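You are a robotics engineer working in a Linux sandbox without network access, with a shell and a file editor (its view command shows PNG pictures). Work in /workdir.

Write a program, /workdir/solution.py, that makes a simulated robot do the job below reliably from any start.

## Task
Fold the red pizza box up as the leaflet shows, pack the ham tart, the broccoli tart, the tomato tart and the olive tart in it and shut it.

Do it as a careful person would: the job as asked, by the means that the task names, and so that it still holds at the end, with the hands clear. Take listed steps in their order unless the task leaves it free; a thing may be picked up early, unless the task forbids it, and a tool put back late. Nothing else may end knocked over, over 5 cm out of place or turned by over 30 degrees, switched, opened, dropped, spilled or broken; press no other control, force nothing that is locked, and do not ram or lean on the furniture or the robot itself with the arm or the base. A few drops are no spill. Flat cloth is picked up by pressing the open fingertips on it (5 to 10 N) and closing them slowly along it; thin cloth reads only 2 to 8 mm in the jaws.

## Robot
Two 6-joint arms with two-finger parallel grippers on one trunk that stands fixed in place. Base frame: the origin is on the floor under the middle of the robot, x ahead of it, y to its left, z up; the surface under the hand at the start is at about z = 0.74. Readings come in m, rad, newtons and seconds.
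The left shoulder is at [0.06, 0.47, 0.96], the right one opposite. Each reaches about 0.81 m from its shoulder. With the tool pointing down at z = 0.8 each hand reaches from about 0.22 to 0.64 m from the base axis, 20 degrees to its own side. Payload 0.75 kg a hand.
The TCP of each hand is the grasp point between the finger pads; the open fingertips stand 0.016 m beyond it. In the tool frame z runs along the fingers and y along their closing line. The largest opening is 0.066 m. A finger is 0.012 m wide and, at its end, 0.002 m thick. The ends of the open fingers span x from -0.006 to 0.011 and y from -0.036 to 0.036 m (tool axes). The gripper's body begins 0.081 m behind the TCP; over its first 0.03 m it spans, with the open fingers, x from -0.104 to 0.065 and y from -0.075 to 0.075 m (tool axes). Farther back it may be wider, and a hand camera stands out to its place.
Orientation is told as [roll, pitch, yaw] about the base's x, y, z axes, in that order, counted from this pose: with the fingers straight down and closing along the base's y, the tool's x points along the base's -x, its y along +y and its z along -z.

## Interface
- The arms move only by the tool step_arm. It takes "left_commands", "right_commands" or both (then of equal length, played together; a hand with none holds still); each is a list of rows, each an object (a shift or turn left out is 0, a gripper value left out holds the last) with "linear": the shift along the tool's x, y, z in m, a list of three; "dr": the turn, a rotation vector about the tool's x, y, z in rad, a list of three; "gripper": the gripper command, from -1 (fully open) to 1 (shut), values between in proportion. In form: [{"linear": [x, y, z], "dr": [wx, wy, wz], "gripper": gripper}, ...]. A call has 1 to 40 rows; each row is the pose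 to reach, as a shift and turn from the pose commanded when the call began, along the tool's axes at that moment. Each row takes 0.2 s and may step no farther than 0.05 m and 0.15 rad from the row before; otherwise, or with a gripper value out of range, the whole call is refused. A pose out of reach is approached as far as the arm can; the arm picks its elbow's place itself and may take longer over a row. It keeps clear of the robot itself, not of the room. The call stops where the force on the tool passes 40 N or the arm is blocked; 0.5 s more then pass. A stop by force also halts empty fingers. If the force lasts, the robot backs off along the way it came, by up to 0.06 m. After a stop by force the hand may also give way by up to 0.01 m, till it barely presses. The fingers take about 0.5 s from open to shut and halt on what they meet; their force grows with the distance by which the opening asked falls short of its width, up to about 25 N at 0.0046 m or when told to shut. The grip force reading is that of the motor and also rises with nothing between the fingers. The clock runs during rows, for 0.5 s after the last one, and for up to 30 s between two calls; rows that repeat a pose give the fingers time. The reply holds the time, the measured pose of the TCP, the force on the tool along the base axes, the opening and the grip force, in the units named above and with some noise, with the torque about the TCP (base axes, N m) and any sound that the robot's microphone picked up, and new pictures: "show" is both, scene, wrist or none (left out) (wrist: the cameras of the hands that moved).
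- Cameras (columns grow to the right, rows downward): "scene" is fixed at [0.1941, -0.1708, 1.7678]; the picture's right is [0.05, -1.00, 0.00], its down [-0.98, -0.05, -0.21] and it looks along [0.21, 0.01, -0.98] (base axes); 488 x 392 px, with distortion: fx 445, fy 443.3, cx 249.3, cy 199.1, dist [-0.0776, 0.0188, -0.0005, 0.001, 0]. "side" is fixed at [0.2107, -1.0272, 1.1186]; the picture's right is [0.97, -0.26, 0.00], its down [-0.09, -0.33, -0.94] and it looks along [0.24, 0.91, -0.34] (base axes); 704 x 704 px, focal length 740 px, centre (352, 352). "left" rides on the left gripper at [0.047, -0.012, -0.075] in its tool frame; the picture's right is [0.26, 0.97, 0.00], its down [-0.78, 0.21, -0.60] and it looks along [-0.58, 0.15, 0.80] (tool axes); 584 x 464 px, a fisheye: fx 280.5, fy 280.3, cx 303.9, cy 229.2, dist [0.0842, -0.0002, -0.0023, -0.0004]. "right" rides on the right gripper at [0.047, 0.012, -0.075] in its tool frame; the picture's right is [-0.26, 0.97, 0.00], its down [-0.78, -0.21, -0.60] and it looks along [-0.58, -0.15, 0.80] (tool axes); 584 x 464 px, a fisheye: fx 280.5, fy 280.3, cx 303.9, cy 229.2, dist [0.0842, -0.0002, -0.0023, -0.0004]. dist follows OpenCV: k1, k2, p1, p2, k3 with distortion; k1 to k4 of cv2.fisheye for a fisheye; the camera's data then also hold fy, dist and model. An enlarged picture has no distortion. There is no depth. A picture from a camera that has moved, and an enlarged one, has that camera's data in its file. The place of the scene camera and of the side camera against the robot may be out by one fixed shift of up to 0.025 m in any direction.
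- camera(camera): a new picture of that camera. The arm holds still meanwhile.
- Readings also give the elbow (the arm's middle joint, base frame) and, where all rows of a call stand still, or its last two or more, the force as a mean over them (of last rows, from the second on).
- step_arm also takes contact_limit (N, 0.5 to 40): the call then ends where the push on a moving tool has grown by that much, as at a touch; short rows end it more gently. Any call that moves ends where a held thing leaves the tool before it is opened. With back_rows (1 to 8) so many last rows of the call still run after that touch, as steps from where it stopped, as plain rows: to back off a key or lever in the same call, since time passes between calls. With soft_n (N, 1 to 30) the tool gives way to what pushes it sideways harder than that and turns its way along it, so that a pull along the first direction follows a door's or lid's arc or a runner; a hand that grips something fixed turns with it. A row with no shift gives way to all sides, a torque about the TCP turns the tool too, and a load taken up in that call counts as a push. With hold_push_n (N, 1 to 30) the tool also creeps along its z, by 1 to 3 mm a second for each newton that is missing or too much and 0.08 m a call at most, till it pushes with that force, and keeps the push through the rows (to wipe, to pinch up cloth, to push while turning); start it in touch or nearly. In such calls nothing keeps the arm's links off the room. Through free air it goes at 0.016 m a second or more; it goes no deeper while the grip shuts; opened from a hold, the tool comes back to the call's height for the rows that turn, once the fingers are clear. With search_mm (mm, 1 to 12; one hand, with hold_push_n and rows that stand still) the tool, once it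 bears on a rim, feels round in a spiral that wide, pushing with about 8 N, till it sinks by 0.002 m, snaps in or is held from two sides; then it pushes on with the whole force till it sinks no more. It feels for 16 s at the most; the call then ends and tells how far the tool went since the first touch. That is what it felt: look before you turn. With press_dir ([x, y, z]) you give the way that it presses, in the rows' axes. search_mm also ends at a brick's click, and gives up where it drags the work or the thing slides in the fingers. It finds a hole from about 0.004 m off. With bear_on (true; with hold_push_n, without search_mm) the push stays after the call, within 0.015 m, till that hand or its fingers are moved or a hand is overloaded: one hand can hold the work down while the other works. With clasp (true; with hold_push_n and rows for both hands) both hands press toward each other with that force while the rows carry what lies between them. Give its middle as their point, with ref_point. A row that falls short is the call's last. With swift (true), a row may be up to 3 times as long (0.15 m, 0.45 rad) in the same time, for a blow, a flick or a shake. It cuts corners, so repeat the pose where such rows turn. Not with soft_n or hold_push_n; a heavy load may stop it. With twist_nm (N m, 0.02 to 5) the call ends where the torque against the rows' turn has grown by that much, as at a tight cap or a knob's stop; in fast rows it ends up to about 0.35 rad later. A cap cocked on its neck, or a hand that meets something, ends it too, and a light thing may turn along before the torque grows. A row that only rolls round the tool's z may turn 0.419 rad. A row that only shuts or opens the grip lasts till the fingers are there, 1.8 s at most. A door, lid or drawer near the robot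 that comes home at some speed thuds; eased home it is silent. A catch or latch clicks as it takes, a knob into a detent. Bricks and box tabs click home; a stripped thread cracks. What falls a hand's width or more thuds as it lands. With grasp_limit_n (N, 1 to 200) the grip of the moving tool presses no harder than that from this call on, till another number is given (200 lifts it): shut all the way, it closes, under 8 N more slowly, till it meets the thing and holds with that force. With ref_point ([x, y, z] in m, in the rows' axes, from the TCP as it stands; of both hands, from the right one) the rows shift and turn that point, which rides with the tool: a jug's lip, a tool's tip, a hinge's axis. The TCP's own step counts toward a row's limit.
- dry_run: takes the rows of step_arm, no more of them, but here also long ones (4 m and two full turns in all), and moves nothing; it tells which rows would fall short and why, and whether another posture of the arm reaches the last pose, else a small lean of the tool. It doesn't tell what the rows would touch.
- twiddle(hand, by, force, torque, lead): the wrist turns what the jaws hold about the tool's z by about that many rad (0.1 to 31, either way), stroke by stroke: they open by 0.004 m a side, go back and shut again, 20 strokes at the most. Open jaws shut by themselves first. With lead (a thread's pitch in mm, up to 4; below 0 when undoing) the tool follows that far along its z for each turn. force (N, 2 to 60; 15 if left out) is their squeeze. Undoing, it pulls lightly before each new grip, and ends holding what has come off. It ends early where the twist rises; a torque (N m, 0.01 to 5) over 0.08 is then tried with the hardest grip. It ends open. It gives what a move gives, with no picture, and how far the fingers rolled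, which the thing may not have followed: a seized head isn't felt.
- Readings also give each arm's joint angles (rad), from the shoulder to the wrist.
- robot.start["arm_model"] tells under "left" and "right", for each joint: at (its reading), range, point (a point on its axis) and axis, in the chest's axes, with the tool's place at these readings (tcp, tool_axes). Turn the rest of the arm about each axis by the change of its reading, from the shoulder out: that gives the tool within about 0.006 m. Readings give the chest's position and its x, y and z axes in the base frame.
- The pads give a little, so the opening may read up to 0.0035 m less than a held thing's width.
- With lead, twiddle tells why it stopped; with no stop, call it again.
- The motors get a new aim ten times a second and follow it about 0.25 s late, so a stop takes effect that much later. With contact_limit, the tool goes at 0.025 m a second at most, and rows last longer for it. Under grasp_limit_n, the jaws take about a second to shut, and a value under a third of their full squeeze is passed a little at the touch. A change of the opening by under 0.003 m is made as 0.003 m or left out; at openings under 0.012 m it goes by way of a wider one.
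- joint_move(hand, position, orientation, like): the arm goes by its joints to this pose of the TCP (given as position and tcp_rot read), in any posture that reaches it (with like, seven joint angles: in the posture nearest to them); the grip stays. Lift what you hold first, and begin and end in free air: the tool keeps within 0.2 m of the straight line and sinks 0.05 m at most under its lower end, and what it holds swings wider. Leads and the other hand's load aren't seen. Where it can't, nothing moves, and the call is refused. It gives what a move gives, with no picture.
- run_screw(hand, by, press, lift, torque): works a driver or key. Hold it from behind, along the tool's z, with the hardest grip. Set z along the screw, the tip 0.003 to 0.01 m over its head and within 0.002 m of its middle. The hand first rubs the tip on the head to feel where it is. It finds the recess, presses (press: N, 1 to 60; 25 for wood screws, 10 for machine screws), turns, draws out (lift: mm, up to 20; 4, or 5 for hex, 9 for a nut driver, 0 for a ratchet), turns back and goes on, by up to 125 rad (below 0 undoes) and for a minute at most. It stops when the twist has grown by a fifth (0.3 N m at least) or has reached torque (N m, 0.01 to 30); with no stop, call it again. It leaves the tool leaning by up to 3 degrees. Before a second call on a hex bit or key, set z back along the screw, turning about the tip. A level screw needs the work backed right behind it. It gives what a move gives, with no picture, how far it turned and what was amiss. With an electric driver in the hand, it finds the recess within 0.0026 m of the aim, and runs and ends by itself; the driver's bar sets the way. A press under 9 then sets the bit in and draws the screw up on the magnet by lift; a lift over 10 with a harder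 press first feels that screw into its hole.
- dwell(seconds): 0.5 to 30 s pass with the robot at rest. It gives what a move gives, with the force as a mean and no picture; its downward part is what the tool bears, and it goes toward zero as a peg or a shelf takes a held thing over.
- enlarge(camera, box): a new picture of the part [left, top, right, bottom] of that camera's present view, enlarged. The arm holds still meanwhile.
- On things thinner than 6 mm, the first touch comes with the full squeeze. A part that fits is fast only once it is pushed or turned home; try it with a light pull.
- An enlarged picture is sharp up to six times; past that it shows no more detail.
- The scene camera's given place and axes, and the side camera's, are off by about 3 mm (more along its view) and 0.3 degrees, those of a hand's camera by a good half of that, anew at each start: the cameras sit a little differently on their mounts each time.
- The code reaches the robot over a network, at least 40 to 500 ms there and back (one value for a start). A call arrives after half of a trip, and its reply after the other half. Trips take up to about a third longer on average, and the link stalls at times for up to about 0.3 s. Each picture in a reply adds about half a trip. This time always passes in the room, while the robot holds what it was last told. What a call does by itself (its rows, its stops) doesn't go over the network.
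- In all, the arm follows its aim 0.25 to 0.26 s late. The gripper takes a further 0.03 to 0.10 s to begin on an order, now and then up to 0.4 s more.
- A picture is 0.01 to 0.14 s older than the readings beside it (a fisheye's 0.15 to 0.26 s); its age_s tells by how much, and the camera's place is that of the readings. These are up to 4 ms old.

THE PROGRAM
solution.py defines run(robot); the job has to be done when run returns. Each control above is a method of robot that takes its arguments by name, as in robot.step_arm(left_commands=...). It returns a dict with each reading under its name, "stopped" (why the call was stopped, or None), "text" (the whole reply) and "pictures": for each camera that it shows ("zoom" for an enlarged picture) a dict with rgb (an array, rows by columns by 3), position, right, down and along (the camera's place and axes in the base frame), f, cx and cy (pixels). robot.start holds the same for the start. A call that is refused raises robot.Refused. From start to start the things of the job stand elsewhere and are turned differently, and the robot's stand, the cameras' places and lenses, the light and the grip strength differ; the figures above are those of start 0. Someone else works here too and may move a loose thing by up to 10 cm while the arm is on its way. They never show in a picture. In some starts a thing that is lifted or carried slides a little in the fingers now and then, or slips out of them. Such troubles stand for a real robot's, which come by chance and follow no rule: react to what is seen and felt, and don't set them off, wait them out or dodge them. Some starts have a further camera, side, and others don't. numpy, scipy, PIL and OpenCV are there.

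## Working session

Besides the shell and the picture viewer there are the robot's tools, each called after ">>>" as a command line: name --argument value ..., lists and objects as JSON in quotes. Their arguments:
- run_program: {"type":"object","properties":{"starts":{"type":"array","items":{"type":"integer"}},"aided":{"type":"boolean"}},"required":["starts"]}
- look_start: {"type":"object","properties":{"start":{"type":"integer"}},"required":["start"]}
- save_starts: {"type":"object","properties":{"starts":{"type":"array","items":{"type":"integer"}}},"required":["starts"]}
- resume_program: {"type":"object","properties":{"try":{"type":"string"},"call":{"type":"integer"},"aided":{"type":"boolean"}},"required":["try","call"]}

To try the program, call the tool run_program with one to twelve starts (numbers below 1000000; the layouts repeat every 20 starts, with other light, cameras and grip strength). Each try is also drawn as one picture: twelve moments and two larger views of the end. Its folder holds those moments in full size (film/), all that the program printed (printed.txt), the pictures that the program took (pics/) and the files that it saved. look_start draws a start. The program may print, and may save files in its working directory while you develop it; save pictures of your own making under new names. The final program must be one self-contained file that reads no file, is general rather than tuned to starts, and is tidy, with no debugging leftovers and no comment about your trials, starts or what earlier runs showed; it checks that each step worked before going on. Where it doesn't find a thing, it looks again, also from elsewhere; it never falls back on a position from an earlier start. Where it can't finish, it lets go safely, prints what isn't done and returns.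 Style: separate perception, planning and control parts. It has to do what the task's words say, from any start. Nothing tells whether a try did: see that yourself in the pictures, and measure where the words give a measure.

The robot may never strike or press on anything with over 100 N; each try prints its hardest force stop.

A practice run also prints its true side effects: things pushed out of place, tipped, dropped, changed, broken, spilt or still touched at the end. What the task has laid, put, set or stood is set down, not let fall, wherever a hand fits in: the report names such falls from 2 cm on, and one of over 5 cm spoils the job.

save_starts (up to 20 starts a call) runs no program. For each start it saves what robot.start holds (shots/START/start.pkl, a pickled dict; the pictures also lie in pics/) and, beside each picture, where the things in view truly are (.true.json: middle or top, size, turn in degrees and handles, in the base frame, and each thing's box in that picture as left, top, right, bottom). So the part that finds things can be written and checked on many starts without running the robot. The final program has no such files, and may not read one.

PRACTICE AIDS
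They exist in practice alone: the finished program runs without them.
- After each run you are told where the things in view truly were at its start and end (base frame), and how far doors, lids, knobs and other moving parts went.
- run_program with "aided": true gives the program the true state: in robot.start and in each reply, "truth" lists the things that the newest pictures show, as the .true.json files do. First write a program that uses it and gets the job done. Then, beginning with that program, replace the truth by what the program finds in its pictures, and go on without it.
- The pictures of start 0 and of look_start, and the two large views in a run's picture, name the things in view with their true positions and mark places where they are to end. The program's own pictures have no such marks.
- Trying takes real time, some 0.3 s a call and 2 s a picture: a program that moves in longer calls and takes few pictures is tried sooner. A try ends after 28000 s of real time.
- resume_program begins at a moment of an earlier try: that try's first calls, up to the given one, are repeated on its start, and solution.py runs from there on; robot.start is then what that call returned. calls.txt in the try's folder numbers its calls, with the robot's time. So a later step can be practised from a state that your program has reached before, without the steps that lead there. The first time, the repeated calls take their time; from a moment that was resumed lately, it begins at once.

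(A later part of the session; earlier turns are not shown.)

```bash
cd /workdir && ls dev sim tmp runs && wc -l dev/*.py
```

```text
dev:
a_geo.py
b_box.py
c_see.py
cal0.py
e1.py
e10.py
e11.py
e12.py
e13.py
e14.py
e15.py
e16.py
e17.py
e18.py
e2.py
e3.py
e4.py
e5.py
e6.py
e7.py
e8.py
e9.py
e_plan.py
f_ctl.py
g_job.py
kin0.py
lib0.py
mont.py
pin0.py
vis0.py
x_dev.py

runs:
002_start0
003_start0
004_start0
005_start0
006_start0
007_start0
008_start0
009_start0
010_start0
011_start0
012_start0
013_start0
014_start0
015_start0
016_start0
017_start0
017_start7
018_start0
019_start0
020_start0
021_start0
022_start0
023_start0
024_start0
025_start0
026_start0
027_start0
028_start0
029_start0
030_start0
031_start0
032_start0
033_start0
034_start0
035_start0
036_start0
037_start0
038_start0
039_start0
040_start0
041_start0
042_start0
043_start0
044_start0
045_start0
046_start0
047_start0
048_start0
049_start1
049_start12
049_start2
049_start25
049_start3
049_start8

sim:
S.py
a1.py
a2.py
a3.py
a4.py
a5.py
a6.py

tmp:
L.py
a.png
b.png
dry
dry.py
fit00.png
fit01.png
fit02.png
fit04.png
fit06.png
fit07.png
fit09.png
fit10.png
fit12.png
fit13.png
fit15.png
fit16.png
fit18.png
fit19.png
fit21.png
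fit22.png
fit24.png
fit25.png
fit27.png
fit28.png
fit30.png
fit31.png
fit33.png
fit34.png
fit36.png
fit37.png
fit39.png
fit40.png
fit42.png
fit43.png
fit45.png
geo.py
id.py
id2.py
id3.py
id4.py
lay.py
r1.py
r2.py
r3.py
rect.npy
rect.py
scenes0.png
scenes1.png
t.py
t1.py
t2.py
t3.py
t4.py
t5.py
  143 dev/a_geo.py
  149 dev/b_box.py
  235 dev/c_see.py
   23 dev/cal0.py
   17 dev/e1.py
   26 dev/e10.py
    3 dev/e11.py
    8 dev/e12.py
   10 dev/e13.py
   19 dev/e14.py
   10 dev/e15.py
   34 dev/e16.py
    8 dev/e17.py
    7 dev/e18.py
   22 dev/e2.py
   16 dev/e3.py
   22 dev/e4.py
   19 dev/e5.py
   13 dev/e6.py
   23 dev/e7.py
   16 dev/e8.py
   26 dev/e9.py
  286 dev/e_plan.py
  185 dev/f_ctl.py
  200 dev/g_job.py
   33 dev/kin0.py
   70 dev/lib0.py
   11 dev/mont.py
   31 dev/pin0.py
   59 dev/vis0.py
   53 dev/x_dev.py
 1777 total
```

```bash
cd /workdir && cat dev/a_geo.py dev/b_box.py dev/c_see.py
```

```text
from copy import copy
from dataclasses import dataclass, field, replace

import cv2
import numpy as np
from scipy.ndimage import map_coordinates
from scipy.optimize import least_squares
from scipy.spatial.transform import Rotation

# ---------------------------------------------------------------------------
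# Geometry
# ---------------------------------------------------------------------------

MM = 0.001
X, Y, Z = np.eye(3)
rad, deg = np.radians, np.degrees
TOOL_DOWN = np.diag([-1.0, 1.0, -1.0])
OPEN = 66 * MM


def vec(*values):
    return np.array(values, float)


def unit(v):
    return v / np.linalg.norm(v)


def rot(rotvec):
    return Rotation.from_rotvec(rotvec).as_matrix()


def rotvec(matrix):
    return Rotation.from_matrix(matrix).as_rotvec()


def rot_x(a):
    c, s = np.cos(a), np.sin(a)
    return np.array([[1, 0, 0], [0, c, -s], [0, s, c]])


def rot_y(a):
    c, s = np.cos(a), np.sin(a)
    return np.array([[c, 0, s], [0, 1, 0], [-s, 0, c]])


def rot_z(a):
    c, s = np.cos(a), np.sin(a)
    return np.array([[c, -s, 0], [s, c, 0], [0, 0, 1]])


def wrap(angle):
    return (angle + np.pi) % (2 * np.pi) - np.pi


def tool_axes(along, closing):
    """Tool orientation with the fingers along one direction, closing along another."""
    z = unit(along)
    y = unit(closing - z * (closing @ z))
    return np.stack([np.cross(y, z), y, z], axis=1)


class Failure(Exception):
    """A step of the job could not be done."""


@dataclass
class Way:
    """A true tool pose, with the opening asked and the force and torque to exert there."""

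    p: np.ndarray
    R: np.ndarray
    width: float = OPEN
    force: np.ndarray = field(default_factory=lambda: np.zeros(3))
    torque: np.ndarray = field(default_factory=lambda: np.zeros(3))

    def toward(self, other, t):
        def mix(a, b):
            return a + (b - a) * t

        R = self.R @ rot(rotvec(self.R.T @ other.R) * t)
        return Way(mix(self.p, other.p), R, mix(self.width, other.width),
                   mix(self.force, other.force), mix(self.torque, other.torque))

    def shifted(self, by, **changes):
        return replace(self, p=self.p + by, **changes)


class Kinematics:
    """Joint angles to tool pose and back, for one arm."""

    UPPER, OFFSET, FORE, HAND = 0.3, 0.06, 0.3, 0.2
    LOW = vec(-3.054, -1.815, 0.035, -3.054, -1.8326, -3.054)
    HIGH = vec(3.054, 1.2217, 3.1067, 3.054, 2.199, 3.054)
    FLANGE = np.array([[0, 0, 1], [0, 1, 0], [-1, 0, 0.0]])

    def __init__(self, side):
        left = side == "left"
        self.shoulder = vec(0.06, 0.47 if left else -0.47, 0.96)
        self.sign = vec(-1, 1, 1, -1, 1, -1) if left else np.ones(6)

    def chain(self, q):
        """Tool position and axes, then each joint's axis and a point on it."""
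        q = q * self.sign
        waist = rot_z(q[0])
        upper = waist @ rot_y(q[1])
        fore = upper @ rot_y(q[2] - np.pi / 2)
        rolled = fore @ rot_x(q[3])
        hand = rolled @ rot_y(q[4]) @ rot_x(q[5])
        elbow = self.shoulder + upper @ vec(self.OFFSET, 0, self.UPPER)
        wrist = elbow + fore[:, 0] * self.FORE
        axes = np.array([Z, waist[:, 1], waist[:, 1], fore[:, 0], rolled[:, 1], hand[:, 0]])
        points = np.array([self.shoulder, self.shoulder, elbow, wrist, wrist, wrist])
        return wrist + hand[:, 0] * self.HAND, hand @ self.FLANGE, axes * self.sign[:, None], points

    def forward(self, q):
        return self.chain(q)[:2]

    def inverse(self, p, R):
        """Joint angles with the elbow up and the wrist bent down, or None if too far."""
        w = p - R[:, 2] * self.HAND - self.shoulder
        reach, span = np.hypot(w[0], w[1]), np.linalg.norm(w)
        a, b = np.hypot(self.OFFSET, self.UPPER), self.FORE
        if not 0.1 < span < a + b:
            return None
        bend = np.arctan2(self.OFFSET, self.UPPER)
        q0 = np.arctan2(w[1], w[0])
        q1 = np.arctan2(reach, w[2]) - np.arccos((a * a + span * span - b * b) / (2 * a * span)) - bend
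        q2 = np.pi - np.arccos((a * a + b * b - span * span) / (2 * a * b)) + bend
        m = (rot_z(q0) @ rot_y(q1 + q2 - np.pi / 2)).T @ R @ self.FLANGE.T
        q3 = np.arctan2(m[1, 0], -m[2, 0])
        q4 = np.arccos(np.clip(m[0, 0], -1, 1))
        q5 = np.arctan2(m[0, 1], m[0, 2])
        return vec(q0, q1, q2, q3, q4, q5) * self.sign

    def margin(self, q):
        """How far (rad) a posture is from the joints' ends and from a straight wrist or elbow."""
        if q is None:
            return -1.0
        q = q * self.sign
        return min((q - self.LOW).min(), (self.HIGH - q).min(), q[4] - 0.2, q[2] - 0.35)


# ---------------------------------------------------------------------------
# The box: its die-cut shape, and where its panels are once creases are bent
# ---------------------------------------------------------------------------

TABLE = 0.74
CARD = 3 * MM


@dataclass
class Panel:
    """A panel of the flat blank: x toward the left side, y toward the front wall."""

    parent: str
    hinge: np.ndarray
    out: np.ndarray
    corners: np.ndarray

    @property
    def length(self):
        return ((self.corners - self.hinge) @ self.out).max()

    def depth(self, points):
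        """How far points of the blank's plane lie inside the (convex) panel."""
        a = self.corners[:, :2]
        side = np.roll(a, -1, axis=0) - a
        inward = np.stack([-side[:, 1], side[:, 0]], axis=1) / np.linalg.norm(side, axis=1)[:, None]
        return (points[:, :2] @ inward.T - (a * inward).sum(1)).min(1)


def die_cut():
    panels = {}

    def add(name, parent, hinge, out, corners):
        corners = np.array([(*c, 0) for c in corners]) * MM
        if np.cross(corners[1] - corners[0], corners[2] - corners[1])[2] < 0:
            corners = corners[::-1]
        panels[name] = Panel(parent, vec(*hinge, 0) * MM, vec(*out, 0), corners)

    def strip(name, parent, y0, x0, y1, x1):
        add(name, parent, (0, y0), (0, np.sign(y1 - y0)), [(x0, y0), (x1, y1), (-x1, y1), (-x0, y0)])

    strip("base", "", -91.6, 86.5, 91.6, 86.5)
    strip("front wall", "base", 91.6, 88, 144.7, 88)
    strip("wall top", "front wall", 144.7, 84.4, 151.5, 84.4)
    strip("inner wall", "wall top", 151.5, 84.4, 202.6, 81.2)
    strip("back wall", "base", -91.6, 88, -145, 88)
    strip("lid", "back wall", -145, 82, -317.5, 82)
    strip("flap", "lid", -317.5, 76, -361.5, 65.5)
    side = [(86.5, -88.3), (139.7, -88.3), (139.7, 88.3), (86.5, 88.3)]
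    ear = [(90.1, 88.3), (137.8, 88.3), (137.8, 128.1), (127.9, 148.3), (90.1, 148.3)]
    wing = [(82, -151), (91, -152.5), (103, -160), (115, -177), (126.5, -200), (126.5, -293), (82, -310)]
    for hand, sx in (("left", 1), ("right", -1)):
        add(f"{hand} side", "base", (sx * 86.5, 0), (sx, 0), [(sx * x, y) for x, y in side])
        add(f"{hand} wing", "lid", (sx * 82, -246), (sx, 0), [(sx * x, y) for x, y in wing])
        for end, sy in (("front", 1), ("back", -1)):
            add(f"{hand} {end} ear", f"{hand} side", (sx * 114, sy * 88.3), (0, sy),
                [(sx * x, sy * y) for x, y in ear])
    return panels


PANELS = die_cut()
NAMES = list(PANELS)
TAB_SPAN, SLOT_SPAN = (32 * MM, 65 * MM), (83.1 * MM, 87.7 * MM)


def cut_edges(step=4 * MM):
    """Points along the blank's cut edges, their outward normals and their panels' numbers."""
    rows = []

    def add(name, a, b):
        length = np.linalg.norm(b - a)
        normal = np.cross((b - a) / length, Z)
        for s in np.arange(3 * MM, length - 2.5 * MM, step):
            point = a + (b - a) * s / length
            tab = name == "inner wall" and normal[1] > 0.9 and \
                TAB_SPAN[0] - 3 * MM < abs(point[0]) < TAB_SPAN[1] + 3 * MM
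            beyond = (point + normal * 0.5 * MM)[None]
            joined = any(other != name and p.depth(beyond)[0] > 0 for other, p in PANELS.items())
            if not tab and not joined:
                rows.append((point, normal, NAMES.index(name)))

    for name, panel in PANELS.items():
        for a, b in zip(panel.corners, np.roll(panel.corners, -1, axis=0)):
            add(name, a, b)
    for low, high in (TAB_SPAN, (-TAB_SPAN[1], -TAB_SPAN[0])):
        add("base", vec(high, SLOT_SPAN[0], 0), vec(low, SLOT_SPAN[0], 0))
        add("base", vec(low, SLOT_SPAN[1], 0), vec(high, SLOT_SPAN[1], 0))
    return [np.array(column) for column in zip(*rows)]


EDGE_POINTS, EDGE_NORMALS, EDGE_PANELS = cut_edges()


def carried_by(name):
    """The panel and all that hang on it."""
    return [name] + [n for child, p in PANELS.items() if p.parent == name for n in carried_by(child)]


@dataclass
class Box:
    """Where the middle of the base lies (on its underside), and each crease's angle."""

    p: np.ndarray
    heading: float
    angles: dict = field(default_factory=lambda: dict.fromkeys(NAMES[1:], 0.0))

    @property
    def R(self):
        return rot_z(self.heading)

    def at(self, x, y, z=0.0):
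        return self.p + self.R @ vec(x, y, z)

    def bent(self, **angles):
        return replace(self, angles={**self.angles, **angles})

    def frames(self):
        """For each panel, the shift and turn that take it from the flat blank to its place."""
        frames = {"base": (self.p + Z * CARD / 2, self.R)}
        for name in NAMES[1:]:
            panel = PANELS[name]
            p, R = frames[panel.parent]
            a = self.angles[name]
            bent = R @ (rot_x(a * panel.out[1]) if panel.out[1] else rot_y(-a * panel.out[0]))
            frames[name] = (p + (R - bent) @ panel.hinge, bent)
        return [np.array(column) for column in zip(*frames.values())]

    def place(self, points, panels):
        """World positions of points of the flat blank that lie on the numbered panels."""
        p, R = self.frames()
        return p[panels] + np.einsum("nij,nj->ni", R[panels], points)

    def point(self, name, x, y, z=0.0):
        return self.place(vec(x, y, z)[None], [NAMES.index(name)])[0]

    def outlines(self):
        return [p + panel.corners @ R.T for p, R, panel in zip(*self.frames(), PANELS.values())]

    def hides(self, eye, points, panels):
        """Which points are hidden from the eye by another panel."""
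        hidden = np.zeros(len(points), bool)
        for number, (p, R, panel) in enumerate(zip(*self.frames(), PANELS.values())):
            start, ends = (eye - p) @ R, (points - p) @ R
            behind = (ends[:, 2] * np.sign(start[2]) < 0) & (panels != number)
            t = start[2] / np.where(behind, start[2] - ends[:, 2], 1.0)
            hidden |= behind & (panel.depth(start + (ends - start) * t[:, None]) > -2.5 * MM)
        return hidden


# ---------------------------------------------------------------------------
# Perception
# ---------------------------------------------------------------------------


class View:
    """A picture, the camera's lens and pose, and how red each pixel is."""

    FINGER = np.array([(x, y, z) for z, xs, ys in ((19, (-7, 10), (-2, 4)), (-62, (-26, 25), (5, 44)))
                       for x in xs for y in ys]) * MM

    def __init__(self, picture):
        self.lens, self.rgb = picture, np.asarray(picture["rgb"])
        self.p = np.array(picture["position"], float)
        u, _, vt = np.linalg.svd(np.stack([picture[k] for k in ("right", "down", "along")], axis=1))
        self.R = u @ vt
        self.pivot = self.p
        self.log = np.log(cv2.GaussianBlur(self.rgb.astype(np.float32), (0, 0), 0.7) + 8)
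        self.red = self.log @ np.float32([1, -2, 1])
        self.clear = np.ones(self.red.shape, np.uint8)

    def mask_hand(self, p, R, width):
        """Leave out the fingers of the hand that carries the camera, and the lens's dark rim."""
        rows, columns = np.indices(self.clear.shape)
        self.clear[np.hypot(columns - self.lens["cx"], rows - self.lens["cy"]) > 1.15 * self.lens["f"]] = 0
        t = np.linspace(0, 1, 9)[:, None, None, None]
        for sign in (1, -1):
            corners = (self.FINGER + Y * width / 2) * (1, sign, 1)
            chords = (corners[:, None] * t + corners * (1 - t)).reshape(-1, 3)
            hull = cv2.convexHull(self.project(p + chords @ R.T).astype(np.int32))
            cv2.fillConvexPoly(self.clear, hull, 0)

    def pixels(self, local):
        lens, x, y, z = self.lens, local[..., 0], local[..., 1], local[..., 2]
        if lens.get("model") == "fisheye":
            r = np.hypot(x, y) + 1e-12
            t = np.arctan2(r, z)
            scale = t * np.polyval([*lens["dist"][::-1], 1], np.minimum(t, 1.5) ** 2) / r
            x, y = x * scale, y * scale
        else:
            z = np.maximum(z, 1e-3)
            x, y = x / z, y / z
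            if lens.get("dist") is not None:
                k1, k2, p1, p2, k3 = lens["dist"]
                r2 = np.minimum(x * x + y * y, 1.5)
                scale = 1 + r2 * (k1 + r2 * (k2 + r2 * k3))
                x, y = (x * scale + 2 * p1 * x * y + p2 * (r2 + 2 * x * x),
                        y * scale + 2 * p2 * x * y + p1 * (r2 + 2 * y * y))
        return np.stack([lens["f"] * x + lens["cx"], lens.get("fy", lens["f"]) * y + lens["cy"]], axis=-1)

    def project(self, points):
        return self.pixels((points - self.p) @ self.R)

    def sample(self, image, pixels, outside=0.0):
        return map_coordinates(image, [pixels[..., 1], pixels[..., 0]], order=1, cval=outside, output=float)

    def sees(self, pixels):
        return self.sample(self.clear, pixels) > 0.99


@dataclass
class Edges:
    """Points on the box's cut edges, with where and which way round they show in a picture."""

    points: np.ndarray
    panels: np.ndarray
    pixels: np.ndarray
    normals: np.ndarray

    def __getitem__(self, which):
        return Edges(self.points[which], self.panels[which], self.pixels[which], self.normals[which])

    def __len__(self):
        return len(self.points)

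    def misfit(self, view, box, p, R):
        """Distance in pixels from each edge as seen to the box as a camera at p, R would see it."""
        local = (box.place(self.points, self.panels) - p) @ R
        return ((view.pixels(local) - self.pixels) * self.normals).sum(1)


def expected_edges(view, box, names=NAMES):
    """The rims of the red faces that are turned toward the camera and in plain sight."""
    chosen = np.isin(EDGE_PANELS, [NAMES.index(name) for name in names])
    flat, out, panels = EDGE_POINTS[chosen], EDGE_NORMALS[chosen], EDGE_PANELS[chosen]
    sight = view.p - box.place(flat, panels)
    facing = (sight * box.frames()[1][panels, :, 2]).sum(1) / np.linalg.norm(sight, axis=1)
    flat = flat + np.outer(np.sign(facing), Z * CARD / 2)
    points = box.place(flat, panels)
    pixels = view.project(points)
    along = view.project(box.place(flat + np.cross(Z, out) * MM, panels)) - pixels
    normals = along[:, ::-1] * (1, -1) / np.linalg.norm(along, axis=1)[:, None]
    across = ((view.project(box.place(flat + out * MM, panels)) - pixels) * normals).sum(1)
    normals *= np.sign(across)[:, None]
    plain = view.sees(pixels) & ~box.hides(view.p, points, panels) & (np.abs(facing) > 0.07)
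    return Edges(flat, panels, pixels, normals)[plain]


def red_steps(view, edges, reach):
    """How sharply the red falls off at each half pixel within reach of the expected edges."""
    offsets = np.arange(-reach - 2.5, reach + 2.51, 0.5)
    lines = edges.pixels[:, None] + edges.normals[:, None] * offsets[:, None]
    red = np.where(view.sees(lines), view.sample(view.red, lines), np.nan)
    smooth = (red[:, :-2] + red[:, 1:-1] + red[:, 2:]) / 3
    steps = np.where(smooth[:, :-6] > 0.4, smooth[:, :-6] - smooth[:, 6:], 0.0)
    return offsets[4:-4], np.nan_to_num(steps)


def measured_edges(view, edges, reach):
    """Those expected edges that show within reach, moved to where they do."""
    offsets, steps = red_steps(view, edges, reach)
    rows = np.arange(len(edges))
    peak = (steps[:, 1:-1] >= steps[:, :-2]) & (steps[:, 1:-1] > steps[:, 2:])
    nearness = 1 - 0.4 * np.abs(offsets[1:-1]) / reach
    best = (np.minimum(steps[:, 1:-1], 0.6) * peak * nearness).argmax(1) + 1
    before, top, after = (steps[rows, best + k] for k in (-1, 0, 1))
    shift = offsets[best] + 0.25 * (before - after) / np.minimum(before - 2 * top + after, -1e-6)
    found = (top > 0.2) & peak[rows, best - 1]
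    return replace(edges, pixels=edges.pixels + edges.normals * shift[:, None])[found]


def robust_solve(misfit, start, spread, scale, rounds=3):
    """Gauss-Newton on pixel misfits, heeding outliers little; each unknown is drawn toward 0."""
    x = start.copy()
    for _ in range(rounds):
        r = misfit(x)
        J = np.stack([(misfit(x + 1e-6 * e) - r) / 1e-6 for e in np.eye(len(x))], axis=1)
        weight = 0.25 / (1 + (r / scale) ** 2) ** 2
        information = J.T @ (J * weight[:, None]) + np.diag(spread ** -2.0)
        x -= np.linalg.solve(information, J.T @ (r * weight) + x / spread ** 2)
    return x, np.sqrt(np.diag(np.linalg.inv(information)))


@dataclass
class Sighting:
    """The box as fitted to a picture."""

    box: Box
    edges: Edges
    share: float
    doubt: dict


def fit_box(view, box, reaches, loose=(), slack=1.0, names=NAMES):
    """Fit the box's place and its creases' angles to the edges in a picture.

    The loose creases may be at any angle, the others near the known one. Slack
    scales how far the camera's height and lean are distrusted.
    """
    creases = [name for name in NAMES[1:] if name in loose or abs(box.angles[name]) > 0.01]
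    spread = vec(0.03, 0.03, 1.5 * MM * slack, 0.2, rad(0.4) * slack, rad(0.4) * slack,
                 *(rad(30 if name in loose else 1.5) for name in creases))

    def state(x):
        angles = {name: box.angles[name] + change for name, change in zip(creases, x[6:])}
        lean = rot_x(x[4]) @ rot_y(x[5])
        return (Box(box.p + x[:3], box.heading + x[3], {**box.angles, **angles}),
                view.pivot + lean @ (view.p - view.pivot), lean @ view.R)

    x, leaned = np.zeros(len(spread)), copy(view)
    for reach in reaches:
        fitted, leaned.p, leaned.R = state(x)
        expected = expected_edges(leaned, fitted, names)
        edges = measured_edges(view, expected, reach)
        x, doubt = robust_solve(lambda x: edges.misfit(view, *state(x)), x, spread, max(1.0, reach / 2))
    edges = edges[np.abs(edges.misfit(view, *state(x))) < 1.2]
    return Sighting(state(x)[0], edges, len(edges) / max(len(expected), 60),
                    {"place": np.hypot(*doubt[:2]), **dict(zip(creases, doubt[6:]))})


def scan_creases(view, box, names, low, high):
    """The box with these creases at the common angle at which their panels' edges show best."""
    def score(angle):
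        edges = expected_edges(view, box.bent(**dict.fromkeys(names, angle)), carried_by(names[0]))
        steps = red_steps(view, edges, 1.5)[1].max(1)
        return np.clip(steps, 0, 0.5).sum() / (len(edges) + 8)

    best = max(np.arange(low, high, rad(2) / len(names)), key=score)
    return box.bent(**dict.fromkeys(names, best))


def search_box(view, box, headings, radius):
    """The box moved to where, within radius of its place, its red shape fits the picture best."""
    cell, half = 4 * MM, 100
    count = int(radius / cell) + half
    dx, dy = np.meshgrid(*[np.arange(-count, count + 1) * cell] * 2)
    pixels = view.project(np.stack([box.p[0] + dx, box.p[1] + dy, np.full_like(dx, TABLE)], axis=-1))
    seen = view.sees(pixels)
    red = np.clip((view.sample(view.red - np.median(view.red), pixels) - 0.3) / 0.25, 0, 1) * seen
    inside, beside = np.float32(red - 0.35 * seen), np.float32(red)
    best = (-np.inf, box)
    for heading in headings:
        shape = np.zeros((2 * half + 1, 2 * half + 1), np.float32)
        for outline in replace(box, heading=heading).outlines():
            rays = outline - view.p
            shadow = view.p + rays * ((TABLE - view.p[2]) / np.minimum(rays[:, 2:], -0.02))
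            cv2.fillConvexPoly(shape, np.round((shadow - box.p)[:, :2] / cell + half).astype(np.int32), 1)
        rim = cv2.dilate(shape, np.ones((9, 9))) - shape
        score = cv2.matchTemplate(inside, shape, cv2.TM_CCORR) - 2 * cv2.matchTemplate(beside, rim, cv2.TM_CCORR)
        _, top, _, place = cv2.minMaxLoc(score)
        if top > best[0]:
            shift = (vec(*place, 0) - (count - half) * (X + Y)) * cell
            best = (top, replace(box, p=box.p + shift, heading=heading))
    return best[1]


@dataclass
class Shot:
    """A wrist picture of the flat blank, for calibrating the arm that took it."""

    q: np.ndarray
    view: View
    edges: Edges


def calibrate(arm, shots, box, box_known):
    """Find the arm's joint offsets and its camera's seat; returns the box and the misfit in pixels."""
    shift, place = (6 * MM, 1e-5) if box_known else (2 * MM, 0.03)
    spread = vec(*[0.05] * 6, *[shift] * 3, *[2 * MM] * 3, *[0.004] * 3, place, place, 3 * place)

    def apply(x):
        arm.offset, arm.shift, arm.seat = x[:6], x[6:9], x[9:15]
        return replace(box, p=box.p + vec(*x[15:17], 0), heading=box.heading + x[17])

    def misfit(x):
        moved = apply(x)
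        return np.concatenate([s.edges.misfit(s.view, moved, *arm.camera(s.q)) for s in shots])

    x = np.zeros(len(spread))
    for scale in (40, 6, 2):
        x, _ = robust_solve(misfit, x, spread, scale)
    error = np.median(np.abs(misfit(x)))
    return apply(x), error
```

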